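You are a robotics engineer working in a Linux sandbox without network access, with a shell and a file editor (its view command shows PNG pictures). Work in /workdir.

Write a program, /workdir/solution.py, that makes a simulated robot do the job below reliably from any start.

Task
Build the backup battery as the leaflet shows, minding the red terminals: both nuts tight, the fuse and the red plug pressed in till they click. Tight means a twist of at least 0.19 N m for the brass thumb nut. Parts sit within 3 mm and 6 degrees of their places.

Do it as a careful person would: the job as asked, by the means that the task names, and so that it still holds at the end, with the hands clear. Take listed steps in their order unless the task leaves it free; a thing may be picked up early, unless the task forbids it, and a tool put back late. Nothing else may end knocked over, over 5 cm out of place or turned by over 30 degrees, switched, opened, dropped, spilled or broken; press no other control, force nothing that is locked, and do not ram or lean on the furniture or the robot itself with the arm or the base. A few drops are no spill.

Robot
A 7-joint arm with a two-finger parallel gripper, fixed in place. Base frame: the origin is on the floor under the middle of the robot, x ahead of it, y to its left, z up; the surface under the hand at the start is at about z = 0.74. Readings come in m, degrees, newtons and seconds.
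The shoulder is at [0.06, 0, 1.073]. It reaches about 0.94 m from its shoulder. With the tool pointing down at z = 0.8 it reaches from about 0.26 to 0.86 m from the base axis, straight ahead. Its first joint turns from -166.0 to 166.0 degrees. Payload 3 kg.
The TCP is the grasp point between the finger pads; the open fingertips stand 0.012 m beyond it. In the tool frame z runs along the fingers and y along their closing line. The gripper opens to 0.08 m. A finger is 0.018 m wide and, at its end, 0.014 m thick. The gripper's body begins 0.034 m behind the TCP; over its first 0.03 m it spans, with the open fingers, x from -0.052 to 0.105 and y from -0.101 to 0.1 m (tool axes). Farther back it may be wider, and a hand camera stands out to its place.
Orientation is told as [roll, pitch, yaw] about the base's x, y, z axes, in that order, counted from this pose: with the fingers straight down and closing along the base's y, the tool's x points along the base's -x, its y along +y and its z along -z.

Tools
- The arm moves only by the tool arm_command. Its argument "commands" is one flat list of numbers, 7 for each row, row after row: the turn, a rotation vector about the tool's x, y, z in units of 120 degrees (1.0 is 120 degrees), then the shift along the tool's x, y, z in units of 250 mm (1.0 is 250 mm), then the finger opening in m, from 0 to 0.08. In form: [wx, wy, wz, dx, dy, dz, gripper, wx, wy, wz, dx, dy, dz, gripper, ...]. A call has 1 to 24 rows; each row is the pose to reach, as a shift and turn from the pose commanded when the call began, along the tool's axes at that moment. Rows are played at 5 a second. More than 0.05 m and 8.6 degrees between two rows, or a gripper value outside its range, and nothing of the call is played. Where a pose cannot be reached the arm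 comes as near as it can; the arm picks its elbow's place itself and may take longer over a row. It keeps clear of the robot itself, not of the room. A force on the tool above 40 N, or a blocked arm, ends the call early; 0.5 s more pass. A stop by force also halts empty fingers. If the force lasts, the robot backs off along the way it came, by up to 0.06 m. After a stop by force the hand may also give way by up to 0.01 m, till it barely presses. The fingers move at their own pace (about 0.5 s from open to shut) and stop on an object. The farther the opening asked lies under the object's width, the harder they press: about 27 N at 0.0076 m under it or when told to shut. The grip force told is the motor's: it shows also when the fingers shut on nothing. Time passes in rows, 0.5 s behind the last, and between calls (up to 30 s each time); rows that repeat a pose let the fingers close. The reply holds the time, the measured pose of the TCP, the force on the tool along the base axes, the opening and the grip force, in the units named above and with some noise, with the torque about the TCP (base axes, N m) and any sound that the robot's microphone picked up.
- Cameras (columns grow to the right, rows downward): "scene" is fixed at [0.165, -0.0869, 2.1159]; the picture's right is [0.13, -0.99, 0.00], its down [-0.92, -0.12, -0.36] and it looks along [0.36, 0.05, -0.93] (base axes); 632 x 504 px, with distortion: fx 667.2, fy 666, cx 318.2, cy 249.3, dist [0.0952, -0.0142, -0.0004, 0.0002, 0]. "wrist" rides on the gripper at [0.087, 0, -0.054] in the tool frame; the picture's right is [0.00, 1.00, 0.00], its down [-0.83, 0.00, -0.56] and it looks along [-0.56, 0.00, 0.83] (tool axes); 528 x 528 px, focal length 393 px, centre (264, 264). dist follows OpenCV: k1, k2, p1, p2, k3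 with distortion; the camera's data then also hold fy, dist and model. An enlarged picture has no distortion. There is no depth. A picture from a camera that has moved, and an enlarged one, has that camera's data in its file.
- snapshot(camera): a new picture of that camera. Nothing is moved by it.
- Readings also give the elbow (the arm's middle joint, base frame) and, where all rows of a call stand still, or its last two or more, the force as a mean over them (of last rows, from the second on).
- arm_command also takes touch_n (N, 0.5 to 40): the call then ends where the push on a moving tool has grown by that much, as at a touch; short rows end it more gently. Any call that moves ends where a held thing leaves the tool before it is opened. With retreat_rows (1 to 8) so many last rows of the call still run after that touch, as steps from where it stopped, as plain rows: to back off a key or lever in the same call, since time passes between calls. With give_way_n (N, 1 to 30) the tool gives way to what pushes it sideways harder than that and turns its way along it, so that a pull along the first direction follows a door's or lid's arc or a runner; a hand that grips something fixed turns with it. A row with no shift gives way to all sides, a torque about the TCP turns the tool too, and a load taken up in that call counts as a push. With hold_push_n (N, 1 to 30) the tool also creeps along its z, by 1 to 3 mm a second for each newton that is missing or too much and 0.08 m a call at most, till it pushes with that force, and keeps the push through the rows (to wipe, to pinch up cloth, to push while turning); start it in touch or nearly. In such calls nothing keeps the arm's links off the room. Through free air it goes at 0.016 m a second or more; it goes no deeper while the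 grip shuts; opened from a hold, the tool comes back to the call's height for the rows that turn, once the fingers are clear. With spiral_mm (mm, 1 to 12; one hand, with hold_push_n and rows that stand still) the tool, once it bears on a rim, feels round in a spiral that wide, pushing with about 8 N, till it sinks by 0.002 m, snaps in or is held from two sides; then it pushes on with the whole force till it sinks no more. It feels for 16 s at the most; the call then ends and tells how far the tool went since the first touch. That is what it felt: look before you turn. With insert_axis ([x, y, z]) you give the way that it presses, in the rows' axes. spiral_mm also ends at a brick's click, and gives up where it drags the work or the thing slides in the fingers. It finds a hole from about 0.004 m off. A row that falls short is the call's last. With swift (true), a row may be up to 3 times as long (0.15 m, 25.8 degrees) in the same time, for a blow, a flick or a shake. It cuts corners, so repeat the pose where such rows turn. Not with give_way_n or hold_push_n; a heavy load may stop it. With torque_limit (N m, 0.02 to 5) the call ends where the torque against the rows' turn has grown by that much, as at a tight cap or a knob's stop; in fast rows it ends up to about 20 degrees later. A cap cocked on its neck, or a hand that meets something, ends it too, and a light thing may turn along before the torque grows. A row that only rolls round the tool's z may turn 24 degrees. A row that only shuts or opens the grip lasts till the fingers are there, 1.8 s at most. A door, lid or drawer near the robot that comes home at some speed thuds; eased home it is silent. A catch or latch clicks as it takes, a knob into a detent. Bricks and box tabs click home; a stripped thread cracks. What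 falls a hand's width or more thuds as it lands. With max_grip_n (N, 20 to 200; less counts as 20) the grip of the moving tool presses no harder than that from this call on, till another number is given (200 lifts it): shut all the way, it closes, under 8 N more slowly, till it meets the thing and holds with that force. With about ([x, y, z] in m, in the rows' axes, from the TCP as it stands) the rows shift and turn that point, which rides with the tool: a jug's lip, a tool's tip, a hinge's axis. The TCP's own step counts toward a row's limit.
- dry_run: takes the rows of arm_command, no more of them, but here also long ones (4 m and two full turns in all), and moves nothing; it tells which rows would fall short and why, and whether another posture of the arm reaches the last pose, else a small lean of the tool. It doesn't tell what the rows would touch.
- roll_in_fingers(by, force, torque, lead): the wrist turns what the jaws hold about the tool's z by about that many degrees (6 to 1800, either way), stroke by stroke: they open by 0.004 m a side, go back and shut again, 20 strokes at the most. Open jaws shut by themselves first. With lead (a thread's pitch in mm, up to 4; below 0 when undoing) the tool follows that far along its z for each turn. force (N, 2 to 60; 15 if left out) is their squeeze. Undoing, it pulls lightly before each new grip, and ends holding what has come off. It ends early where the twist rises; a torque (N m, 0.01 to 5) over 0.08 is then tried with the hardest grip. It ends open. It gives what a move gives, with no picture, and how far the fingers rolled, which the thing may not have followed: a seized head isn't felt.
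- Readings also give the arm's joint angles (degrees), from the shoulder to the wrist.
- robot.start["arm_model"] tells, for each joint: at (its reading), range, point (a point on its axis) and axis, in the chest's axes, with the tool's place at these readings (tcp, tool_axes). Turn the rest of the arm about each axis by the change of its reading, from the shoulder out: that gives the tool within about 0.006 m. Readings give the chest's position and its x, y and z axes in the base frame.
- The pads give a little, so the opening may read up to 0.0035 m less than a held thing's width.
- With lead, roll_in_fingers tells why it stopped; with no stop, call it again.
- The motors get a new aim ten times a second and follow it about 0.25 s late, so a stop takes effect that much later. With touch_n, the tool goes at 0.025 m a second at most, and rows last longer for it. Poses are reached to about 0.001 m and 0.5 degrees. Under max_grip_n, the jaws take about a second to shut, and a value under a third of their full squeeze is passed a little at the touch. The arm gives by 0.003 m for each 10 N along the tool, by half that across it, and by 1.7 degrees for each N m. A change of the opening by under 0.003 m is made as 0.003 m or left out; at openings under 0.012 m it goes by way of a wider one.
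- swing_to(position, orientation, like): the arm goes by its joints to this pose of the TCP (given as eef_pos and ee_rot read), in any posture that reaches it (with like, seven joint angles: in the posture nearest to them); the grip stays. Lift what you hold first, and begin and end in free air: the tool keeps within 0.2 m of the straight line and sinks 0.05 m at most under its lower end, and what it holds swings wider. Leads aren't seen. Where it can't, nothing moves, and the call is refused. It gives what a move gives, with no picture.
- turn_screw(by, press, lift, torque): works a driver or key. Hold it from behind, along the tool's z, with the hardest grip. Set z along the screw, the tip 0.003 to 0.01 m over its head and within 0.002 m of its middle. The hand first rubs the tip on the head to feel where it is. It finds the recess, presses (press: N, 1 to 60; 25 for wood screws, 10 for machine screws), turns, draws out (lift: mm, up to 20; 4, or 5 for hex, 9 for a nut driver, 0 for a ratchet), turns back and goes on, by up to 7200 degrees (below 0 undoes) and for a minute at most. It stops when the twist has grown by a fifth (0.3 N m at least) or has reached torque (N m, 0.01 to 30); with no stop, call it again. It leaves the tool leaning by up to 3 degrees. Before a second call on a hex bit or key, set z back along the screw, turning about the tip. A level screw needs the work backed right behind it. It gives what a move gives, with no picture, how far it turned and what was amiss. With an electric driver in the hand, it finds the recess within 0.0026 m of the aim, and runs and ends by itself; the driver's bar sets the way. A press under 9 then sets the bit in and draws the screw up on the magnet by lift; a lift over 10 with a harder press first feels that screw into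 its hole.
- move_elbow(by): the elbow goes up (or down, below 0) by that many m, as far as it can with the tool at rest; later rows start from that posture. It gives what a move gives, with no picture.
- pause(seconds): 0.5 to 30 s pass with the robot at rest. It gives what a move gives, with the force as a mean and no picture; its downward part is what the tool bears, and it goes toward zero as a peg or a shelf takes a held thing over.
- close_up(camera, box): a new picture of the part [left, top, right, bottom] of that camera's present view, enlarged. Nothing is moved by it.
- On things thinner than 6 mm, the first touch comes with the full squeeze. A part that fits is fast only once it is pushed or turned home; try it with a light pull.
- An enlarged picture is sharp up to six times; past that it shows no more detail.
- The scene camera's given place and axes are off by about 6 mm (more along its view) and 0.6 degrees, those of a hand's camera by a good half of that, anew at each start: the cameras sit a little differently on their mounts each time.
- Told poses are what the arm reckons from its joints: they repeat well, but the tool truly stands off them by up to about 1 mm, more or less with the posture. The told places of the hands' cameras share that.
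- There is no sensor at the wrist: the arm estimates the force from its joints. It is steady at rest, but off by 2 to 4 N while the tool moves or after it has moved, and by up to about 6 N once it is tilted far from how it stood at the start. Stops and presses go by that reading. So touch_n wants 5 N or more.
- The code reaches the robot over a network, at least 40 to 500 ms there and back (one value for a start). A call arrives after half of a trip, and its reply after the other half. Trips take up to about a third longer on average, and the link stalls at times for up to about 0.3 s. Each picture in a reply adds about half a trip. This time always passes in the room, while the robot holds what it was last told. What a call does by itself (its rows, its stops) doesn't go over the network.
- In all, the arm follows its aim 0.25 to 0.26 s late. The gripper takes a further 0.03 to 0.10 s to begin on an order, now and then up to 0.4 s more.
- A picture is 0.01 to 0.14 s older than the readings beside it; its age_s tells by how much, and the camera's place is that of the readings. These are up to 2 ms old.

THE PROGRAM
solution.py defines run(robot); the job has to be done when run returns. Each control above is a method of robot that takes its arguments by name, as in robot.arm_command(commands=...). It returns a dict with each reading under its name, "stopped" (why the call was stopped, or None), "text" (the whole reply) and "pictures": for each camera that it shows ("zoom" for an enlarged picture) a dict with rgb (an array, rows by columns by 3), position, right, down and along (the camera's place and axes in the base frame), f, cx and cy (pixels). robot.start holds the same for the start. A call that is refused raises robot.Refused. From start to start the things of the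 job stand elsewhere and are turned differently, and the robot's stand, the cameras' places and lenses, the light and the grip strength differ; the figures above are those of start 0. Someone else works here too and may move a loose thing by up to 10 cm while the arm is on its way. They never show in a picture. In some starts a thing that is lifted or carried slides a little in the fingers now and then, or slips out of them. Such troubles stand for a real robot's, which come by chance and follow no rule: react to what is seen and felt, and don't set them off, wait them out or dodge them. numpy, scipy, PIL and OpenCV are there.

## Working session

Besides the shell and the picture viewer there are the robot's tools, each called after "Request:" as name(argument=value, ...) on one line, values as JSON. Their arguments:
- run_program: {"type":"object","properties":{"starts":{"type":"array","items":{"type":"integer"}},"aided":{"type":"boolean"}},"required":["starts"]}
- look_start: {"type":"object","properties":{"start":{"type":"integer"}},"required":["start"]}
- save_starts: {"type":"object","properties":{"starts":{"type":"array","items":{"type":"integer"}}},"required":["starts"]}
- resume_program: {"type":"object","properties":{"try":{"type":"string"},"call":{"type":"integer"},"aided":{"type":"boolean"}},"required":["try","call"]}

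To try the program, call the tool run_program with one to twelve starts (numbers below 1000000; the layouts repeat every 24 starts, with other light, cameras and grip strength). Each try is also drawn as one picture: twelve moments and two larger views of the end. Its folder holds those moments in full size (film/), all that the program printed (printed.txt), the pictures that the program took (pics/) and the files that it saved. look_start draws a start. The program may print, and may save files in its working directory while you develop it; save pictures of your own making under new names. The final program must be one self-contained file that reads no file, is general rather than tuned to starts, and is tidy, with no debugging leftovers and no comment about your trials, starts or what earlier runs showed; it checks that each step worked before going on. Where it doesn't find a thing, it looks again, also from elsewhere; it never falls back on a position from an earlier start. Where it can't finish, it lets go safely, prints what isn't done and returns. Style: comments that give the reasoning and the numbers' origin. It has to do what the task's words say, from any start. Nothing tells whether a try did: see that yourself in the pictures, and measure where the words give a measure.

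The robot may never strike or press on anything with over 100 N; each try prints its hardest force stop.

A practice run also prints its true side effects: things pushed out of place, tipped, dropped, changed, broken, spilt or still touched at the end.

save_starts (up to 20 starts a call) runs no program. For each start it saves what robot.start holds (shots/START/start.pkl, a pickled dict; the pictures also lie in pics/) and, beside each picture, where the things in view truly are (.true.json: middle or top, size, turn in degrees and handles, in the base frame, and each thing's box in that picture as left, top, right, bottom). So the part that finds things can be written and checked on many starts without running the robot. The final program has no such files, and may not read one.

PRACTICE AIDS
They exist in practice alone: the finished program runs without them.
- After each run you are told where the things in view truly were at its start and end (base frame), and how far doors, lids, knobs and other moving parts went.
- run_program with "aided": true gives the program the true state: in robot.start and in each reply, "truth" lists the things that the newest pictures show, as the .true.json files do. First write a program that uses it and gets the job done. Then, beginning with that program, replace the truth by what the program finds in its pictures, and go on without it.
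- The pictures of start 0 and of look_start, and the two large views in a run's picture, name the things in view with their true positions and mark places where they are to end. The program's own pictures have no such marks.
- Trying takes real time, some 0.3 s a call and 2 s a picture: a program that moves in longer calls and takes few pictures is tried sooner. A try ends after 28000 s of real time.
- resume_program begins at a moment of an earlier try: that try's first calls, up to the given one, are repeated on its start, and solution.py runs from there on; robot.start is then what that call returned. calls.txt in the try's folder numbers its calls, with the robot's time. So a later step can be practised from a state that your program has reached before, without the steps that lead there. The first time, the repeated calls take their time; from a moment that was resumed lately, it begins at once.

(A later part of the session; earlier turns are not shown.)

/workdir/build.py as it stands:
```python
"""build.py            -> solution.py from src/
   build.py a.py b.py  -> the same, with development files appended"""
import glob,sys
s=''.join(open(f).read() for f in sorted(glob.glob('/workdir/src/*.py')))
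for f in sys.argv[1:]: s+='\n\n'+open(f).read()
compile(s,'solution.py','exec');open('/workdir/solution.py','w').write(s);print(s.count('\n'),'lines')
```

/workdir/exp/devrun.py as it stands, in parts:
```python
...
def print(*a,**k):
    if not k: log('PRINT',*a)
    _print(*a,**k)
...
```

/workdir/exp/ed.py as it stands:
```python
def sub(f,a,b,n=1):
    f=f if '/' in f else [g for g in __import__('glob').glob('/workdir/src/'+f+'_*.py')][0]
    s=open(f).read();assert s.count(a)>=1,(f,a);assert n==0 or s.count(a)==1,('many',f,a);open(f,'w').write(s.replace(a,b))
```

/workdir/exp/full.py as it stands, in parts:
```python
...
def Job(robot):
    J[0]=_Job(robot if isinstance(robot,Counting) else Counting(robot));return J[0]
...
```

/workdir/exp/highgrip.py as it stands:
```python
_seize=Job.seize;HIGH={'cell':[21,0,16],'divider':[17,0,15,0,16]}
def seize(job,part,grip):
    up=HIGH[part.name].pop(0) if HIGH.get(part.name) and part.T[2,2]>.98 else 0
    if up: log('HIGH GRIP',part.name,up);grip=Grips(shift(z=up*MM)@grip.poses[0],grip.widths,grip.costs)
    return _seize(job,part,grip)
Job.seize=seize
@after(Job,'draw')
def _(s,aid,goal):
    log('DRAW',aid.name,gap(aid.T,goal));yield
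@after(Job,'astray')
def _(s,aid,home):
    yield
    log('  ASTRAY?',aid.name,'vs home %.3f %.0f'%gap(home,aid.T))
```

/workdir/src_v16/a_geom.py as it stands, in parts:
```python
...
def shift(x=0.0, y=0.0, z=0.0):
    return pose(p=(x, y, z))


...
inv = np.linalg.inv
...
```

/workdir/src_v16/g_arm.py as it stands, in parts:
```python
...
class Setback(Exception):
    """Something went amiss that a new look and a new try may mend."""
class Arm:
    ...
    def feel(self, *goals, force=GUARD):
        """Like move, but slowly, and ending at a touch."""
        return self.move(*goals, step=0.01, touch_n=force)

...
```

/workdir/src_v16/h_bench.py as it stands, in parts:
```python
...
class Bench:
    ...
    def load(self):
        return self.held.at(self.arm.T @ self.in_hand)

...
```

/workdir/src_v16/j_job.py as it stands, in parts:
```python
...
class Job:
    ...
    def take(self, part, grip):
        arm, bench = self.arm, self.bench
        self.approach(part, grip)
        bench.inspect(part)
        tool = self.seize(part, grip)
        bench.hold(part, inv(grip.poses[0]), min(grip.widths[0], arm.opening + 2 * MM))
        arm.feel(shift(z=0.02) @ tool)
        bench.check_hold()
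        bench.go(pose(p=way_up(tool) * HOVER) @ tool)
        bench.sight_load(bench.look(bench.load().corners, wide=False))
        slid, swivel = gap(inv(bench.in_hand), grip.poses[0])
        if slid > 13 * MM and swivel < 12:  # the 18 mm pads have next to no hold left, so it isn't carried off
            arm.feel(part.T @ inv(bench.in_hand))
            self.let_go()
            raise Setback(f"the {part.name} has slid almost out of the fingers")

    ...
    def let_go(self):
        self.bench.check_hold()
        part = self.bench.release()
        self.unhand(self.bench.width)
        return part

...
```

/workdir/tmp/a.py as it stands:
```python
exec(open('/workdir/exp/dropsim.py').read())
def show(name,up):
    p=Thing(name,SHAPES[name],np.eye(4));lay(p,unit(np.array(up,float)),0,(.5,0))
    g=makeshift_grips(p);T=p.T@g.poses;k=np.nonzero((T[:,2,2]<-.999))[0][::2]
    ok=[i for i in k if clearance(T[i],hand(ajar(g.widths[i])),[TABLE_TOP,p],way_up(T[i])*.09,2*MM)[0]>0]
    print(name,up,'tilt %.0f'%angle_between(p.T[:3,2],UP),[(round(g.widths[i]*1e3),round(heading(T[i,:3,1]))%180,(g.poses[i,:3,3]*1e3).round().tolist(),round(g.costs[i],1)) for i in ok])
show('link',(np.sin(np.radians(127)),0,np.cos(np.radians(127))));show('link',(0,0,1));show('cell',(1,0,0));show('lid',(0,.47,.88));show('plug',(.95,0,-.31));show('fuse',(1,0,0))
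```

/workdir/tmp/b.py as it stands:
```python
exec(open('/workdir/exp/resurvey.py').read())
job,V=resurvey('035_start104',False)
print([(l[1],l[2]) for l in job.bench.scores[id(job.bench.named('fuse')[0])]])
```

```bash
cd /workdir; cat res.sh; cat exp/devrun.py | head -70; cat exp/full.py; grep -n -A8 "def way_up" src/*.py; cat exp/ed.py
```

```text
#!/bin/sh
# res.sh RUN CP : build a program that goes on from that checkpoint; prints the call number
echo "RES=('$1',$2)" > /workdir/tmp/res.py
cd /workdir && python3 build.py exp/devrun.py exp/hooks.py exp/full.py tmp/res.py exp/resume.py $3 && python3 -c "
import pickle;print('call',pickle.load(open('runs/$1/cp_$2.pkl','rb'))['n'])"
import os,pickle,time,sys,traceback,copy
exec(open('/workdir/exp/dev.py').read())
np.set_printoptions(precision=2,suppress=True,linewidth=170)
START=os.getcwd().split('start')[-1]
LOG=open('log.txt','w');T0=time.time();J=[None];NV=[0]
def log(*a): print(f'[{J[0].arm.robot.n if J[0] else 0:4d} {J[0].arm.state["t"] if J[0] else 0:6.1f}]',*a,file=LOG,flush=True)
_print=print
def print(*a,**k):
    if not k: log('PRINT',*a)
    _print(*a,**k)
class Counting:
    def __init__(s,r,start=None,n=0): s.r=r;s.start=start or r.start;s.n=n;s.Refused=r.Refused;s.truth=s.start.get('truth')
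    def __getattr__(s,k):
        def f(**a):
            try: r=getattr(s.r,k)(**a)
            except s.Refused as e: log('   REFUSED',k,str(e)[:200],a if k=='swing_to' else '',J[0].arm.q,J[0].arm.T[:3,3]);raise
            s.n+=1
            if r.get('truth'): s.truth=r['truth']
            extra=[l for l in r['text'].split('\n') if l.split(':')[0] not in KNOWN] if k not in('snapshot','close_up') else []
            if r.get('stopped') or extra: log('   !',k,str(r.get('stopped'))[:110],'F',r.get('wrist_force'),'g',r.get('opening'),r.get('heard'),[e for e in extra if not e.startswith('stopped')])
            return r
        return f
KNOWN={'t','eef_pos','ee_rot','wrist_force','mean force','torque','opening','grip_force','joint angles','elbow','chest position','chest axes',"joints allow a turn about the tool's z of",'truth','stops so far'}
def six(D): return f'{D[:3,3]*1e3}mm {np.degrees(rotvec_of(D[:3,:3]))}deg'
def after(cls,name):
    def deco(f):
        old=getattr(cls,name)
        def new(self,*a,**k):
            pre=f(self,*a,**k)
            if pre is not None: next(pre)
            r=old(self,*a,**k)
            if pre is not None:
                try: pre.send(r)
                except StopIteration: pass
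            return r
        setattr(cls,name,new)
    return deco
def save(views,things,others,tag):
    NV[0]+=1;n=f'v{J[0].arm.robot.n:04d}_{tag}'
    cv2.imwrite(n+'.jpg',np.hstack([draw(v,things,others) for v in views[:2]])[...,::-1])
def pic(v): return dict(rgb=v.rgb,position=v.told[:3,3],right=v.told[:3,0],down=v.told[:3,1],along=v.told[:3,2],f=v.f,cx=v.middle[0],cy=v.middle[1])
def checkpoint(job,tag):
    b=job.bench
    pickle.dump(dict(n=job.arm.robot.n,start=job.arm.robot.start,mount=b.optics.mount,white=b.optics.white,margin=b.margin,
      things=[(t.name,t.T,t.shape.size,[(pic(v),[c.T for c in v.cover[:2]]) for v in t.views[:3]] if t not in b.built else []) for t in b.things],built=[b.things.index(t) for t in b.built if t in b.things],asked=job.arm.asked,aim=job.arm.aim),open(f'cp_{tag}.pkl','wb'))
    log('checkpoint',tag,'real',round(time.time()-T0))
def restore(robot,path):
    c=pickle.load(open(path,'rb'));job=Job(Counting(robot,c['start'],c['n']));b=job.bench;J[0]=job
    b.optics.mount,b.optics.white,b.margin=c['mount'],c['white'],c['margin']
    for name,T,size,views in c['things']:
        b.things.append(Thing(name,SHAPES.get(name) or Shape([block("table",0,29,size[0]/MM,60,0,305)]),T))
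        b.things[-1].views=[View(p,b.optics,[Thing('finger',FINGER,T) for T in cov]) for p,cov in views]
    b.built=[b.things[k] for k in c['built']];job.arm.asked=c['asked']
    if robot.start is not c['start']: job.arm.call('pause',c['aim'],seconds=.5)
    return job
_run=run
_Job=Job
def Job(robot):
    J[0]=_Job(robot if isinstance(robot,Counting) else Counting(robot));return J[0]
def run(robot):
    try: _run(robot)
    except Exception: log(traceback.format_exc());_print('CRASH',traceback.format_exc()[-300:])
    log('END real',round(time.time()-T0),'cpu',round(time.process_time()),'rss',__import__('resource').getrusage(0).ru_maxrss//1024)
src/i_plan.py:70:def way_up(tools):
src/i_plan.py-71-    """The way out of a grip: as near to straight up as the pads' faces allow."""
src/i_plan.py-72-    return unit(UP - tools[..., 2:3, 1] * tools[..., :3, 1])
src/i_plan.py-73-
src/i_plan.py-74-
src/i_plan.py-75-class Station:
src/i_plan.py-76-    """A pose of a part, what each grip costs there (inf where it won't do), and the arm's postures.
src/i_plan.py-77-    If it is in a seat, stop is how far over its final place."""
src/i_plan.py-78-
def sub(f,a,b,n=1):
    f=f if '/' in f else [g for g in __import__('glob').glob('/workdir/src/'+f+'_*.py')][0]
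    s=open(f).read();assert s.count(a)>=1,(f,a);assert n==0 or s.count(a)==1,('many',f,a);open(f,'w').write(s.replace(a,b))
```

```bash
cd /workdir; cat exp/resume.py; cat exp/hooks.py | head -80; python3 - <<'E'
exec(open('exp/ed.py').read())
sub('j','''            arm.feel(part.T @ inv(bench.in_hand))
            self.let_go()
''','''            drop = (part.T - tool @ bench.in_hand)[2, 3]
            arm.feel(shift(z=drop + 0.02) @ tool, shift(z=drop) @ tool)  # back the way it came, out of a slot maybe
            self.let_go()
''')
E
grep -n -B6 -A6 "back the way it came" src/j_job.py; awk 'length>120' src/*.py
```

```text
def _resume(robot):
    job=restore(robot,f'/workdir/runs/{RES[0]}/cp_{RES[1]}.pkl');job.done=RES[1];job.bench.survey=lambda:None
    return job
def Job(robot): return _resume(robot)
@after(Planner,'plan')
def _(s,parts,seat):
    t=time.time();r=yield
    if not r: log('plan',seat.label,'NONE %.1fs'%(time.time()-t));return
    part,g,st=r
    A=part.T@g.poses[0];B=st.T@g.poses[0]
    log('plan',seat.label,'at',part.middle,'w',g.widths[0]*1e3,'tcp',g.poses[0][:3,3]*1e3,'lean %.0f>%.0f'%(angle_between(A[:3,2],-UP),angle_between(B[:3,2],-UP)),'seat' if st.seat else 'slot' if st.in_holder else f'table {st.T[:3,3]} tilt {angle_between(st.T[:3,2],UP):.0f}>{angle_between(st.rest.T[:3,2],UP):.0f}','cost %.1f'%g.costs[0],'%.1fs'%(time.time()-t))
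@after(Planner,'replan')
def _(s,seat,regrip):
    st=yield
    log('replan',regrip,None if not st else 'seat' if st.seat else f'table {st.T[:3,3]}')
LAST={}
@after(Bench,'locate')
def _(s,*a,**k):
    LAST['locate']=yield
_adjust=adjust
def adjust(*a,**k):
    LAST['adjust']=r=_adjust(*a,**k)
    if a[0][0].name=='nut' and a[4][2]==.01 and a[4][0]==.5: log('   nut %.2f'%r,(inv(J[0].bench.built[0].T)@a[0][0].T)[:3,3]*1e3-(0,0,LID_Z))
    return r
@after(Bench,'sight_holder')
def _(s,views):
    h=s.named('holder')[0];old=h.T;e=yield
    log('  holder %.2f'%e,six(inv(old)@h.T));save(views,[h]+views[0].cover[2:],s.things,'hold')
@after(Bench,'shows')
def _(s,*a):
    LAST['shows']=yield
@after(Bench,'look')
def _(s,*a,**k):
    LAST['views']=yield
@after(Bench,'inspect')
def _(s,part):
    old=part.T;yield
    log('  inspect',np.array(LAST['locate']),six(inv(old)@part.T),'lift %.1f tilt %.0f'%(part.lift*1e3,angle_between(part.T[:3,2],UP)));save(part.views,[part],s.things,'insp')
@after(Bench,'sight_load')
def _(s,views):
    old=s.in_hand;yield
    log('  load %.2f'%s.load_edges,six(inv(old)@s.in_hand),'g',s.arm.opening,s.arm.state['grip_force'])
    if len(views)==1: save(views,[s.load()],s.things,'load')
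@after(Bench,'sight_battery')
def _(s,views,closely=()):
    old=s.built[0].T;e=yield
    log('  battery %.2f'%e,six(inv(old)@s.built[0].T));save(views,s.built+views[0].cover[2:],s.things,'bat')
@after(Bench,'recover')
def _(s,thing):
    old=thing.middle;log('  recover',thing.name,old,'shows',LAST.get('shows'))
    if 'views' in LAST: save(LAST['views'],[t for t in s.things if t.name!='leaflet'],s.things,'lost')
    yield
    log('  found',thing.middle,np.array(LAST['locate']),'lift %.1f tilt %.0f'%(thing.lift*1e3,angle_between(thing.T[:3,2],UP)))
    if thing.views: save(thing.views,[thing],s.things,'found')
@after(Job,'sits')
def _(s,part,seat,stop=0):
    r=yield
    if np.linalg.norm(part.middle-seat_pose(seat,s.bench.built)[:3,3])<.075 and (not r or part in s.bench.things): log('  sits' if r else '  SITS NOT',six(inv(seat_pose(seat,s.bench.built))@nearest_twin(part.name,part.T,seat_pose(seat,s.bench.built))))
@after(Job,'verify')
def _(s,part,seat,stop=0):
    r=yield
    log('VERIFY',seat.label,r,'%.2f'%LAST['adjust'],'%.2f'%LAST['shows'][0]);save(LAST['views'],[part],s.bench.things,'ver')
@after(Job,'slide')
def _(s,g,way):
    A=s.bench.built[0].T@g.poses[0];log('SLIDE',way*1e3,'tcp',g.poses[0][:3,3]*1e3,'lean %.0f'%angle_between(A[:3,2],-UP));yield
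    log('  slid',s.slid*1e3)
@after(Job,'place')
def _(s,seat):
    checkpoint(s,str(s.done));yield
@after(Arm,'roll')
def _(s,angles,jaws=None,**o):
    r=yield
    if o: log('   tight?',not r,s.state['torque'][2],s.state['wrist_force'])
@after(Bench,'survey')
def _(b):
    yield
    log('mount',six(b.optics.mount),'grip',b.arm.state['grip_force'])
    for t in b.things: log('   ',versus(t,[]))
@after(Job,'shove')
def _(s,part,g,way):
    A=part.T@g.poses[0];old=part.middle;log('SHOVE',part.name,old,way*1e3,'lean %.0f'%angle_between(A[:3,2],-UP));yield
    log('  shoved',(part.middle-old)*1e3)
@after(Bench,'reconsider')
def _(s,d):
81-        bench.check_hold()
82-        bench.go(pose(p=way_up(tool) * HOVER) @ tool)
83-        bench.sight_load(bench.look(bench.load().corners, wide=False))
84-        slid, swivel = gap(inv(bench.in_hand), grip.poses[0])
85-        if slid > 13 * MM and swivel < 12:  # the 18 mm pads have next to no hold left, so it isn't carried off
86-            drop = (part.T - tool @ bench.in_hand)[2, 3]
87:            arm.feel(shift(z=drop + 0.02) @ tool, shift(z=drop) @ tool)  # back the way it came, out of a slot maybe
88-            self.let_go()
89-            raise Setback(f"the {part.name} has slid almost out of the fingers")
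90-
91-    def bear_down(self, part, grip):
92-        """Set the fingertips down, so that they press with some 6 N."""
93-        tool = self.descend(part, grip)
```

```bash
cd /workdir; cat > exp/high7.py <<'E'
exec(open('/workdir/exp/highgrip.py').read())
HIGH['divider'][:]=[16,0,16,0,16]
_place7=Job.place if hasattr(Job,'place') else None
E
cat > exp/stop7.py <<'E'
_place7=Job.place
def place7(job,seat):
    if job.done>=7: raise Setback('enough for this test')
    return _place7(job,seat)
Job.place=place7
E
rm exp/high7.py
echo "RES=('053_start125',4)" > tmp/res.py
python3 build.py exp/devrun.py exp/hooks.py exp/highgrip.py exp/stop7.py exp/full.py tmp/res.py exp/resume.py; python3 -c "
import pickle
for s in (125,117): print('call',pickle.load(open(f'runs/053_start{s}/cp_4.pkl','rb'))['n'])"; cat exp/full.py
```

```text
2847 lines
call 248
call 227
_run=run
_Job=Job
def Job(robot):
    J[0]=_Job(robot if isinstance(robot,Counting) else Counting(robot));return J[0]
def run(robot):
    try: _run(robot)
    except Exception: log(traceback.format_exc());_print('CRASH',traceback.format_exc()[-300:])
    log('END real',round(time.time()-T0),'cpu',round(time.process_time()),'rss',__import__('resource').getrusage(0).ru_maxrss//1024)
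```

Request:
resume_program(try="053_start125", call=248, aided=true)

```text
start 125: the program did not end by itself; ended at 335 s after 0 calls; force stops 0; side effects: none; picture: runs/054_start125/film.png
truly, at the start (base frame, m): battery frame middle [0.475, 0.504, 0.821], turned -43.0 degrees; blue battery cell middle [0.247, 0.384, 0.79], turned 19.0 degrees; blue battery cell middle [0.389, 0.734, 0.79], turned 46.0 degrees; blue battery cell middle [0.398, 0.421, 0.79], turned 133.0 degrees; blue battery cell middle [0.16, 0.586, 0.79], turned 86.0 degrees; green cell divider middle [0.232, 0.642, 0.796], turned -17.0 degrees; orange cell link middle [0.26, 0.482, 0.753], turned 87.0 degrees; green cell divider middle [0.272, 0.63, 0.796], turned -17.0 degrees; orange cell link middle [0.565, 0.155, 0.753], turned -180.0 degrees; green cell divider middle [0.308, 0.619, 0.796], turned -17.0 degrees; orange cell link middle [0.711, 0.204, 0.753], turned -55.0 degrees; black battery lid middle [0.569, 0.625, 0.764], turned 126.0 degrees; brass thumb nut middle [0.364, 0.353, 0.748], turned 139.0 degrees; brass thumb nut middle [0.655, 0.123, 0.748], turned -122.0 degrees; yellow fuse middle [0.52, 0.234, 0.744], turned -110.0 degrees; red isolator plug middle [0.427, 0.352, 0.749], turned -121.0 degrees
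truly, at the end (base frame, m): battery frame middle [0.475, 0.504, 0.821], turned -43.0 degrees; blue battery cell middle [0.464, 0.515, 0.799], turned 137.0 degrees; blue battery cell middle [0.509, 0.472, 0.799], turned 137.0 degrees; blue battery cell middle [0.486, 0.493, 0.799], turned -43.0 degrees; blue battery cell middle [0.442, 0.535, 0.799], turned -43.0 degrees; green cell divider middle [0.232, 0.642, 0.796], turned -17.0 degrees; orange cell link middle [0.26, 0.482, 0.753], turned 87.0 degrees; green cell divider middle [0.272, 0.63, 0.796], turned -17.0 degrees; orange cell link middle [0.565, 0.155, 0.753], turned -180.0 degrees; green cell divider middle [0.308, 0.619, 0.796], turned -17.0 degrees; orange cell link middle [0.711, 0.204, 0.753], turned -55.0 degrees; black battery lid middle [0.569, 0.625, 0.764], turned 126.0 degrees; brass thumb nut middle [0.364, 0.353, 0.748], turned 139.0 degrees; brass thumb nut middle [0.655, 0.123, 0.748], turned -122.0 degrees; yellow fuse middle [0.52, 0.234, 0.744], turned -110.0 degrees; red isolator plug middle [0.427, 0.352, 0.749], turned -121.0 degrees
```

```bash
cd /workdir; cat runs/054_start125/printed.txt | tail -20; tail -30 solution.py
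```

```text
@after(Job,'astray')
def _(s,aid,home):
    yield
    log('  ASTRAY?',aid.name,'vs home %.3f %.0f'%gap(home,aid.T))


_place7=Job.place
def place7(job,seat):
    if job.done>=7: raise Setback('enough for this test')
    return _place7(job,seat)
Job.place=place7


_run=run
_Job=Job
def Job(robot):
    J[0]=_Job(robot if isinstance(robot,Counting) else Counting(robot));return J[0]
def run(robot):
    try: _run(robot)
    except Exception: log(traceback.format_exc());_print('CRASH',traceback.format_exc()[-300:])
    log('END real',round(time.time()-T0),'cpu',round(time.process_time()),'rss',__import__('resource').getrusage(0).ru_maxrss//1024)


RES=('053_start125',4)


def _resume(robot):
    job=restore(robot,f'/workdir/runs/{RES[0]}/cp_{RES[1]}.pkl');job.done=RES[1];job.bench.survey=lambda:None
    return job
def Job(robot): return _resume(robot)
```

```bash
cd /workdir; ls -la runs/054_start125 | head -20; cat runs/054_start125/log.txt; cat runs/054_start125/printed.txt; free -m; ps aux --sort=-rss | head -5; df -h /workdir /tmp
```

```text
total 1384
drwxr-xr-x   4 agent agent    4096 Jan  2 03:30 .
drwxr-xr-x 165 agent agent    4096 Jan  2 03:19 ..
-rw-r--r--   1 agent agent    5495 Jan  1  1970 calls.txt
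drwxr-xr-x   2 agent agent    4096 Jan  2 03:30 film
-rw-r--r--   1 agent agent 1239867 Jan  1  1970 film.png
-rw-r--r--   1 agent agent       0 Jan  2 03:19 log.txt
drwxr-xr-x   2 agent agent    4096 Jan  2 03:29 pics
-rw-r--r--   1 agent agent       0 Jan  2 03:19 printed.txt
-rw-r--r--   1 agent agent  150465 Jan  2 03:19 solution.py
               total        used        free      shared  buff/cache   available
Mem:            3984         243        3837          13          56        3741
Swap:              0           0           0
USER       PID %CPU %MEM    VSZ   RSS TTY      STAT START   TIME COMMAND
root         1  0.7  0.3  65984 13572 ?        S<Ll Jan01   5:03 /process_api --firecracker-init --addr 0.0.0.0:2024 --max-ws-buffer-size 32768 --block-local-connections --log-vsock-port 5002 --control-vsock-port 5001 --listen-vsock-port 2024 --tcp-readiness-only --auth-required
agent    10845  0.0  0.1   7112  4232 ?        R    03:30   0:00 ps aux --sort=-rss
agent     4379  0.0  0.0   5884  3324 ?        Ss   Jan01   0:00 bash /dev/fd/3
Filesystem      Size  Used Avail Use% Mounted on
/dev/vda        252G   23G   59G  28% /
/dev/vda        252G   23G   59G  28% /
```

```bash
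cd /workdir; tail -5 runs/054_start125/calls.txt; ls -la runs/054_start125/pics | head; diff runs/054_start125/solution.py runs/053_start125/solution.py; ls -la runs/051_start206 | head -8; diff <(tail -60 runs/051_start206/solution.py) <(tail -60 runs/054_start125/solution.py) | head -40
```

```text
244 332.2 s arm_command
245 333.7 s arm_command
246 334.9 s arm_command
247 334.9 s snapshot
248 335.0 s close_up
total 336
drwxr-xr-x 2 agent agent   4096 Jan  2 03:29 .
drwxr-xr-x 4 agent agent   4096 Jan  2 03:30 ..
-rw-r--r-- 1 agent agent    203 Jan  1  1970 284_zoom.json
-rw-r--r-- 1 agent agent 329420 Jan  1  1970 284_zoom.png
2173,2174c2173
<             drop = (part.T - tool @ bench.in_hand)[2, 3]
<             arm.feel(shift(z=drop + 0.02) @ tool, shift(z=drop) @ tool)  # back the way it came, out of a slot maybe
---
>             arm.feel(part.T @ inv(bench.in_hand))
2824,2830d2822
< _place7=Job.place
< def place7(job,seat):
<     if job.done>=7: raise Setback('enough for this test')
<     return _place7(job,seat)
< Job.place=place7
< 
< 
2839,2847d2830
< 
< 
< RES=('053_start125',4)
< 
< 
< def _resume(robot):
<     job=restore(robot,f'/workdir/runs/{RES[0]}/cp_{RES[1]}.pkl');job.done=RES[1];job.bench.survey=lambda:None
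<     return job
< def Job(robot): return _resume(robot)
total 3172
drwxr-xr-x   4 agent agent    4096 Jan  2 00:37 .
drwxr-xr-x 165 agent agent    4096 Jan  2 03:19 ..
-rw-r--r--   1 agent agent   30770 Jan  1  1970 calls.txt
drwxr-xr-x   2 agent agent    4096 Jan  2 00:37 film
-rw-r--r--   1 agent agent 1299005 Jan  1  1970 film.png
-rw-r--r--   1 agent agent    1929 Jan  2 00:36 log.txt
drwxr-xr-x   2 agent agent    4096 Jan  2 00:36 pics
1,17d0
<     if np.linalg.norm(part.middle-seat_pose(seat,s.bench.built)[:3,3])<.075 and (not r or part in s.bench.things): log('  sits' if r else '  SITS NOT',six(inv(seat_pose(seat,s.bench.built))@nearest_twin(part.name,part.T,seat_pose(seat,s.bench.built))))
< @after(Job,'verify')
< def _(s,part,seat,stop=0):
<     r=yield
<     log('VERIFY',seat.label,r,'%.2f'%LAST['adjust'],'%.2f'%LAST['shows'][0]);save(LAST['views'],[part],s.bench.things,'ver')
< @after(Job,'slide')
< def _(s,g,way):
<     A=s.bench.built[0].T@g.poses[0];log('SLIDE',way*1e3,'tcp',g.poses[0][:3,3]*1e3,'lean %.0f'%angle_between(A[:3,2],-UP));yield
<     log('  slid',s.slid*1e3)
< @after(Job,'place')
< def _(s,seat):
<     checkpoint(s,str(s.done));yield
< @after(Arm,'roll')
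< def _(s,angles,jaws=None,**o):
<     r=yield
<     if o: log('   tight?',not r,s.state['torque'][2],s.state['wrist_force'])
< @after(Bench,'survey')
38a22,27
> _seize=Job.seize;HIGH={'cell':[21,0,16],'divider':[17,0,15,0,16]}
> def seize(job,part,grip):
>     up=HIGH[part.name].pop(0) if HIGH.get(part.name) and part.T[2,2]>.98 else 0
>     if up: log('HIGH GRIP',part.name,up);grip=Grips(shift(z=up*MM)@grip.poses[0],grip.widths,grip.costs)
>     return _seize(job,part,grip)
> Job.seize=seize
42,52c31,47
<     log('  drawn',gap(aid.T,goal),s.arm.state['wrist_force'])
< def setup(robot,S,frame):
<     job=Job(Counting(robot,pickle.load(open(f'/workdir/shots/{S}/start.pkl','rb')),0));J[0]=job;b=job.bench
<     job.arm.call('pause',job.arm.aim,seconds=.5);job.arm.aim=job.arm.T
<     b.things=b.built=[Thing(s.name,SHAPES[s.name],frame@s.T) for s in SEATS];b.things=list(b.things)
<     job.arm.set_jaws(.06)
<     views=b.sweep();b.optics.white=white_of(views);b.place_leaflet(views);b.paint(views);b.margin=table_margin(views,b.places)
<     views+=b.circle(b.built[0].middle,5,.3);b.calibrate(b.built,views);b.paint(views)
<     b.gather(views,'stand','rack','rail','holder')
<     for t in b.loose(*AIDS): log('AID',t.name,t.middle,heading(t.T[:3,0]))
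<     return job
---
> @after(Job,'astray')
> def _(s,aid,home):
```

Request:
resume_program(try="053_start125", call=248, aided=true)

```text
start 125: the program did not end by itself; ended at 335 s after 0 calls; force stops 0; side effects: none; picture: runs/055_start125/film.png
truly, at the start (base frame, m): battery frame middle [0.475, 0.504, 0.821], turned -43.0 degrees; blue battery cell middle [0.247, 0.384, 0.79], turned 19.0 degrees; blue battery cell middle [0.389, 0.734, 0.79], turned 46.0 degrees; blue battery cell middle [0.398, 0.421, 0.79], turned 133.0 degrees; blue battery cell middle [0.16, 0.586, 0.79], turned 86.0 degrees; green cell divider middle [0.232, 0.642, 0.796], turned -17.0 degrees; orange cell link middle [0.26, 0.482, 0.753], turned 87.0 degrees; green cell divider middle [0.272, 0.63, 0.796], turned -17.0 degrees; orange cell link middle [0.565, 0.155, 0.753], turned -180.0 degrees; green cell divider middle [0.308, 0.619, 0.796], turned -17.0 degrees; orange cell link middle [0.711, 0.204, 0.753], turned -55.0 degrees; black battery lid middle [0.569, 0.625, 0.764], turned 126.0 degrees; brass thumb nut middle [0.364, 0.353, 0.748], turned 139.0 degrees; brass thumb nut middle [0.655, 0.123, 0.748], turned -122.0 degrees; yellow fuse middle [0.52, 0.234, 0.744], turned -110.0 degrees; red isolator plug middle [0.427, 0.352, 0.749], turned -121.0 degrees
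truly, at the end (base frame, m): battery frame middle [0.475, 0.504, 0.821], turned -43.0 degrees; blue battery cell middle [0.464, 0.515, 0.799], turned 137.0 degrees; blue battery cell middle [0.509, 0.472, 0.799], turned 137.0 degrees; blue battery cell middle [0.486, 0.493, 0.799], turned -43.0 degrees; blue battery cell middle [0.442, 0.535, 0.799], turned -43.0 degrees; green cell divider middle [0.232, 0.642, 0.796], turned -17.0 degrees; orange cell link middle [0.26, 0.482, 0.753], turned 87.0 degrees; green cell divider middle [0.272, 0.63, 0.796], turned -17.0 degrees; orange cell link middle [0.565, 0.155, 0.753], turned -180.0 degrees; green cell divider middle [0.308, 0.619, 0.796], turned -17.0 degrees; orange cell link middle [0.711, 0.204, 0.753], turned -55.0 degrees; black battery lid middle [0.569, 0.625, 0.764], turned 126.0 degrees; brass thumb nut middle [0.364, 0.353, 0.748], turned 139.0 degrees; brass thumb nut middle [0.655, 0.123, 0.748], turned -122.0 degrees; yellow fuse middle [0.52, 0.234, 0.744], turned -110.0 degrees; red isolator plug middle [0.427, 0.352, 0.749], turned -121.0 degrees
```

```bash
cd /workdir/tmp; mkdir -p imp_start125 && cd imp_start125 && time python3 -c "
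import runpy;d=runpy.run_path('/workdir/solution.py');print('ok',d['run'])
import pickle;c=pickle.load(open('/workdir/runs/053_start125/cp_4.pkl','rb'));print(c.keys())"; ls -la /workdir/runs/055_start125; ls -la /workdir/runs/050_start206 | head; cat /workdir/runs/050_start206/printed.txt | tail -5; cat /workdir/exp/tidy206.py | tail -22
```

```text
ok <function run at 0x7fb1cb374680>
dict_keys(['n', 'start', 'mount', 'white', 'margin', 'things', 'built', 'asked', 'aim'])
total 868
drwxr-xr-x   4 agent agent   4096 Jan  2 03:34 .
drwxr-xr-x 166 agent agent   4096 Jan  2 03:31 ..
-rw-r--r--   1 agent agent   5495 Jan  1  1970 calls.txt
drwxr-xr-x   2 agent agent   4096 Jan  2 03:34 film
-rw-r--r--   1 agent agent 712325 Jan  1  1970 film.png
-rw-r--r--   1 agent agent      0 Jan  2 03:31 log.txt
drwxr-xr-x   2 agent agent   4096 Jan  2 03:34 pics
-rw-r--r--   1 agent agent      0 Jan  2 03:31 printed.txt
-rw-r--r--   1 agent agent 150465 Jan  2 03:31 solution.py
@after(Job,'draw')
def _(s,aid,goal):
    log('DRAW',aid.name,gap(aid.T,goal));yield
    log('  drawn',gap(aid.T,goal),s.arm.state['wrist_force'])
def setup(robot,S,frame):
    job=Job(Counting(robot,pickle.load(open(f'/workdir/shots/{S}/start.pkl','rb')),0));J[0]=job;b=job.bench
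    job.arm.call('pause',job.arm.aim,seconds=.5);job.arm.aim=job.arm.T
    b.things=b.built=[Thing(s.name,SHAPES[s.name],frame@s.T) for s in SEATS];b.things=list(b.things)
    job.arm.set_jaws(.06)
    views=b.sweep();b.optics.white=white_of(views);b.place_leaflet(views);b.paint(views);b.margin=table_margin(views,b.places)
    views+=b.circle(b.built[0].middle,5,.3);b.calibrate(b.built,views);b.paint(views)
    b.gather(views,'stand','rack','rail','holder')
    for t in b.loose(*AIDS): log('AID',t.name,t.middle,heading(t.T[:3,0]))
    return job
def run(robot):
    try:
        job=setup(robot,206,pose(rz(-132.6),(.374,.444,TABLE)));b=job.bench
        homes={a.name:a.T for a in b.loose(*AIDS)};homes['holder']=pose(rz(-42),(.625,.318,TABLE))
        job.tidy_up(homes)
        for aid in b.loose(*homes): log('FINAL',aid.name,aid.middle,gap(aid.T,homes[aid.name]))
        job.withdraw()
    except Exception: log(traceback.format_exc());_print('CRASH',traceback.format_exc()[-300:])
real	0m0.730s
user	0m0.699s
sys	0m0.103s
ls: cannot access '/workdir/runs/050_start206': No such file or directory
cat: /workdir/runs/050_start206/printed.txt: No such file or directory
```

```bash
cd /workdir/tmp/imp_start125; cat > t.py <<'E'
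import sys
src=open('/workdir/solution.py').read();g={};exec(compile(src,'s','exec'),g)
n=[0];old=g['restore']
def counted(*a):
    n[0]+=1
    if n[0]>3: print('restore recursion confirmed');sys.exit()
    return old(*a)
g['restore']=counted
class R:
    start={};Refused=Exception
    def pause(s,**k): print('first robot call reached, restores:',n[0]);sys.exit()
g['run'](R())
E
python3 t.py; cd /workdir; sed -i "s/job=Job(Counting(robot,c\['start'\],c\['n'\]));b=job.bench;J\[0\]=job/job=globals().get('_Job',Job)(Counting(robot,c['start'],c['n']));b=job.bench;J[0]=job/" exp/devrun.py; python3 build.py exp/devrun.py exp/hooks.py exp/highgrip.py exp/stop7.py exp/full.py tmp/res.py exp/resume.py; cd tmp/imp_start125; python3 t.py
```

```text
restore recursion confirmed
2847 lines
first robot call reached, restores: 1
```

Request:
resume_program(try="053_start125", call=248, aided=true)

```text
start 125: the program ran to its end; ended at 553 s after 174 calls; force stops 0; side effects: none; picture: runs/056_start125/film.png
truly, at the start (base frame, m): battery frame middle [0.475, 0.504, 0.821], turned -43.0 degrees; blue battery cell middle [0.247, 0.384, 0.79], turned 19.0 degrees; blue battery cell middle [0.389, 0.734, 0.79], turned 46.0 degrees; blue battery cell middle [0.398, 0.421, 0.79], turned 133.0 degrees; blue battery cell middle [0.16, 0.586, 0.79], turned 86.0 degrees; green cell divider middle [0.232, 0.642, 0.796], turned -17.0 degrees; orange cell link middle [0.26, 0.482, 0.753], turned 87.0 degrees; green cell divider middle [0.272, 0.63, 0.796], turned -17.0 degrees; orange cell link middle [0.565, 0.155, 0.753], turned -180.0 degrees; green cell divider middle [0.308, 0.619, 0.796], turned -17.0 degrees; orange cell link middle [0.711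, 0.204, 0.753], turned -55.0 degrees; black battery lid middle [0.569, 0.625, 0.764], turned 126.0 degrees; brass thumb nut middle [0.364, 0.353, 0.748], turned 139.0 degrees; brass thumb nut middle [0.655, 0.123, 0.748], turned -122.0 degrees; yellow fuse middle [0.52, 0.234, 0.744], turned -110.0 degrees; red isolator plug middle [0.427, 0.352, 0.749], turned -121.0 degrees
truly, at the end (base frame, m): battery frame middle [0.475, 0.504, 0.821], turned -43.0 degrees; blue battery cell middle [0.464, 0.515, 0.799], turned 137.0 degrees; blue battery cell middle [0.509, 0.472, 0.799], turned 137.0 degrees; blue battery cell middle [0.486, 0.493, 0.799], turned -43.0 degrees; blue battery cell middle [0.442, 0.535, 0.799], turned -43.0 degrees; green cell divider middle [0.453, 0.524, 0.813], turned -43.0 degrees; orange cell link middle [0.26, 0.482, 0.753], turned 87.0 degrees; green cell divider middle [0.475, 0.504, 0.813], turned -43.0 degrees; orange cell link middle [0.565, 0.155, 0.753], turned -180.0 degrees; green cell divider middle [0.497, 0.483, 0.813], turned 137.0 degrees; orange cell link middle [0.711, 0.204, 0.753], turned -55.0 degrees; black battery lid middle [0.569, 0.625, 0.764], turned 126.0 degrees; brass thumb nut middle [0.364, 0.353, 0.748], turned 139.0 degrees; brass thumb nut middle [0.655, 0.123, 0.748], turned -122.0 degrees; yellow fuse middle [0.52, 0.234, 0.744], turned -110.0 degrees; red isolator plug middle [0.427, 0.352, 0.749], turned -121.0 degrees
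the left divider: the divider has slid almost out of the fingers
the middle divider: the divider has slid almost out of the fingers
the right divider: the divider has slid almost out of the fingers
Given up: enough for this test.
Not done: the rear link, the left front link, the right front link, the lid, the left nut, the right nut, the fuse, the plug.
```

```bash
cd /workdir; cut -c1-170 runs/056_start125/log.txt | grep -v battery; python3 build.py; rm -rf src_v17; cp -r src src_v17; awk 'length>120' solution.py | wc -l; grep -n -i -E "debug|trial[s ]|start [0-9]|earlier run|open\(|imwrite|pickle|truth|TODO" solution.py | head -20; python3 -m pyflakes solution.py 2>&1 | head
```

```text
[ 249  337.0] checkpoint 4 real 2
[ 249  337.0] plan the left divider at [0.23 0.64 0.8 ] w 16.0 tcp [ 0.29  0.   92.78] lean 6>6 seat cost 0.0 2.1s
[ 255  346.9]   inspect [0.72 0.53] [-5.81  0.53 -1.6 ]mm [0.08 3.65 0.18]deg lift 4.3 tilt 4
[ 255  346.9] HIGH GRIP divider 17
[ 265  358.4]   load 0.80 [  5.76  -0.79 -15.02]mm [-0.62 -5.33 -0.1 ]deg g 0.0146 45.6
[ 266  358.4]    ! arm_command stopped in row 11: the force on the tool changed by as much as was asked; the commanded pose now lies on the r F [0.9, -1.2, -1.2] g 0.0146
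[ 269  367.3] PRINT the left divider: the divider has slid almost out of the fingers
[ 269  367.3] plan the left divider at [0.23 0.64 0.8 ] w 16.0 tcp [ 0.29  0.   92.78] lean 4>6 seat cost 0.0 2.0s
[ 273  371.6]   inspect [0.68 0.5 ] [-5.78  0.3  -0.97]mm [0.45 4.9  0.04]deg lift 4.7 tilt 3
[ 283  382.8]   load 0.76 [4.63 0.55 2.31]mm [ 0.06 -5.05 -0.04]deg g 0.016 44.9
[ 283  382.8] replan 0 seat
[ 288  390.1]   load 0.80 [-0.34 -0.16 -0.19]mm [-0.02 -0.06  0.16]deg g 0.016 45.4
[ 291  394.6]   load 0.86 [ 0.25 -0.34  0.09]mm [-0.04 -0.02 -0.17]deg g 0.016 44.8
[ 307  409.3]   sits [-0.37  0.26  0.55]mm [ 0.1  -0.22  0.08]deg
[ 307  409.3] VERIFY the left divider True 0.62 0.92
[ 307  409.3] checkpoint 5 real 86
[ 307  409.3] plan the middle divider at [0.27 0.63 0.8 ] w 16.0 tcp [ 0.   0.  92.8] lean 0>0 seat cost 0.3 1.4s
[ 312  418.7]   inspect [0.9  0.53] [-1.11  0.29  1.14]mm [-0.19  1.99  0.13]deg lift 7.0 tilt 2
[ 312  418.7] HIGH GRIP divider 15
[ 322  430.6]   load 0.86 [ -0.47  -0.2  -16.32]mm [-0.43 -0.22  0.05]deg g 0.0146 44.7
[ 326  439.4] PRINT the middle divider: the divider has slid almost out of the fingers
[ 326  439.4] plan the middle divider at [0.27 0.63 0.8 ] w 16.0 tcp [-0.29  0.   92.78] lean 4>6 seat cost 0.0 1.4s
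[ 330  442.9]   inspect [0.86 0.74] [ 0.31 -1.52 -0.51]mm [0.17 0.21 0.03]deg lift 6.3 tilt 2
[ 340  454.1]   load 0.81 [-0.46  0.88 -0.65]mm [0.24 0.25 0.02]deg g 0.016 45.0
[ 345  458.5]   load 0.75 [-0.11 -0.48  0.31]mm [-0.14 -0.07 -0.03]deg g 0.016 44.5
[ 348  463.4]   load 0.77 [ 0.02  0.05 -0.19]mm [-0.09  0.06  0.04]deg g 0.016 45.3
[ 364  478.8]   sits [-1.56 -0.3   0.66]mm [-0.07  1.46 -0.78]deg
[ 364  478.8] VERIFY the middle divider True 0.49 0.89
[ 364  478.8] checkpoint 6 real 169
[ 364  478.8] plan the right divider at [0.31 0.62 0.8 ] w 16.0 tcp [ 0.29  0.   92.78] lean 6>6 seat cost 0.0 0.8s
[ 369  487.3]   inspect [0.96 0.49] [-0.71  0.39 -0.92]mm [-0.07 -1.42  0.11]deg lift 5.0 tilt 1
[ 369  487.3] HIGH GRIP divider 16
[ 379  499.4]   load 0.83 [  0.05  -0.13 -14.88]mm [-0.32 -0.29  0.02]deg g 0.0146 45.1
[ 383  508.2] PRINT the right divider: the divider has slid almost out of the fingers
[ 383  508.2] plan the right divider at [0.31 0.62 0.8 ] w 16.0 tcp [ 0.29  0.   92.78] lean 4>6 seat cost 0.0 0.9s
[ 387  511.1]   inspect [0.97 0.64] [ 0.21 -0.27 -0.11]mm [ 0.07  0.07 -0.03]deg lift 5.8 tilt 2
[ 397  522.3]   load 0.79 [0.69 0.65 0.14]mm [ 0.25 -0.57 -0.08]deg g 0.016 44.9
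[ 402  530.0]   load 0.81 [ 1.21 -0.93  0.03]mm [-0.1   0.04 -0.03]deg g 0.016 44.8
[ 405  535.0]   load 0.82 [-0.47  0.03 -0.  ]mm [-0.04  0.08  0.01]deg g 0.016 45.2
[ 421  550.7]   sits [ 0.12 -0.11  0.74]mm [-0.1   0.23 -0.08]deg
[ 421  550.7] VERIFY the right divider True 0.68 0.88
[ 421  550.7] PRINT Given up: enough for this test.
[ 422  552.8] PRINT Not done: the rear link, the left front link, the right front link, the lid, the left nut, the right nut, the fuse, the plug.
[ 422  552.8] END real 247 cpu 27 rss 295
2658 lines
0
1453:            trial = thing.at(T)
1648:            trial = load.at(start)
1943:    def seat_open(self, part, seat):
1948:        return any(map(self.within_grasp, parts)) and self.seat_open(parts[0], seat)
2430:        push = planner.seat_open(parts[0], seat) and planner.shoving(parts)
python3.13: No module named pyflakes
```

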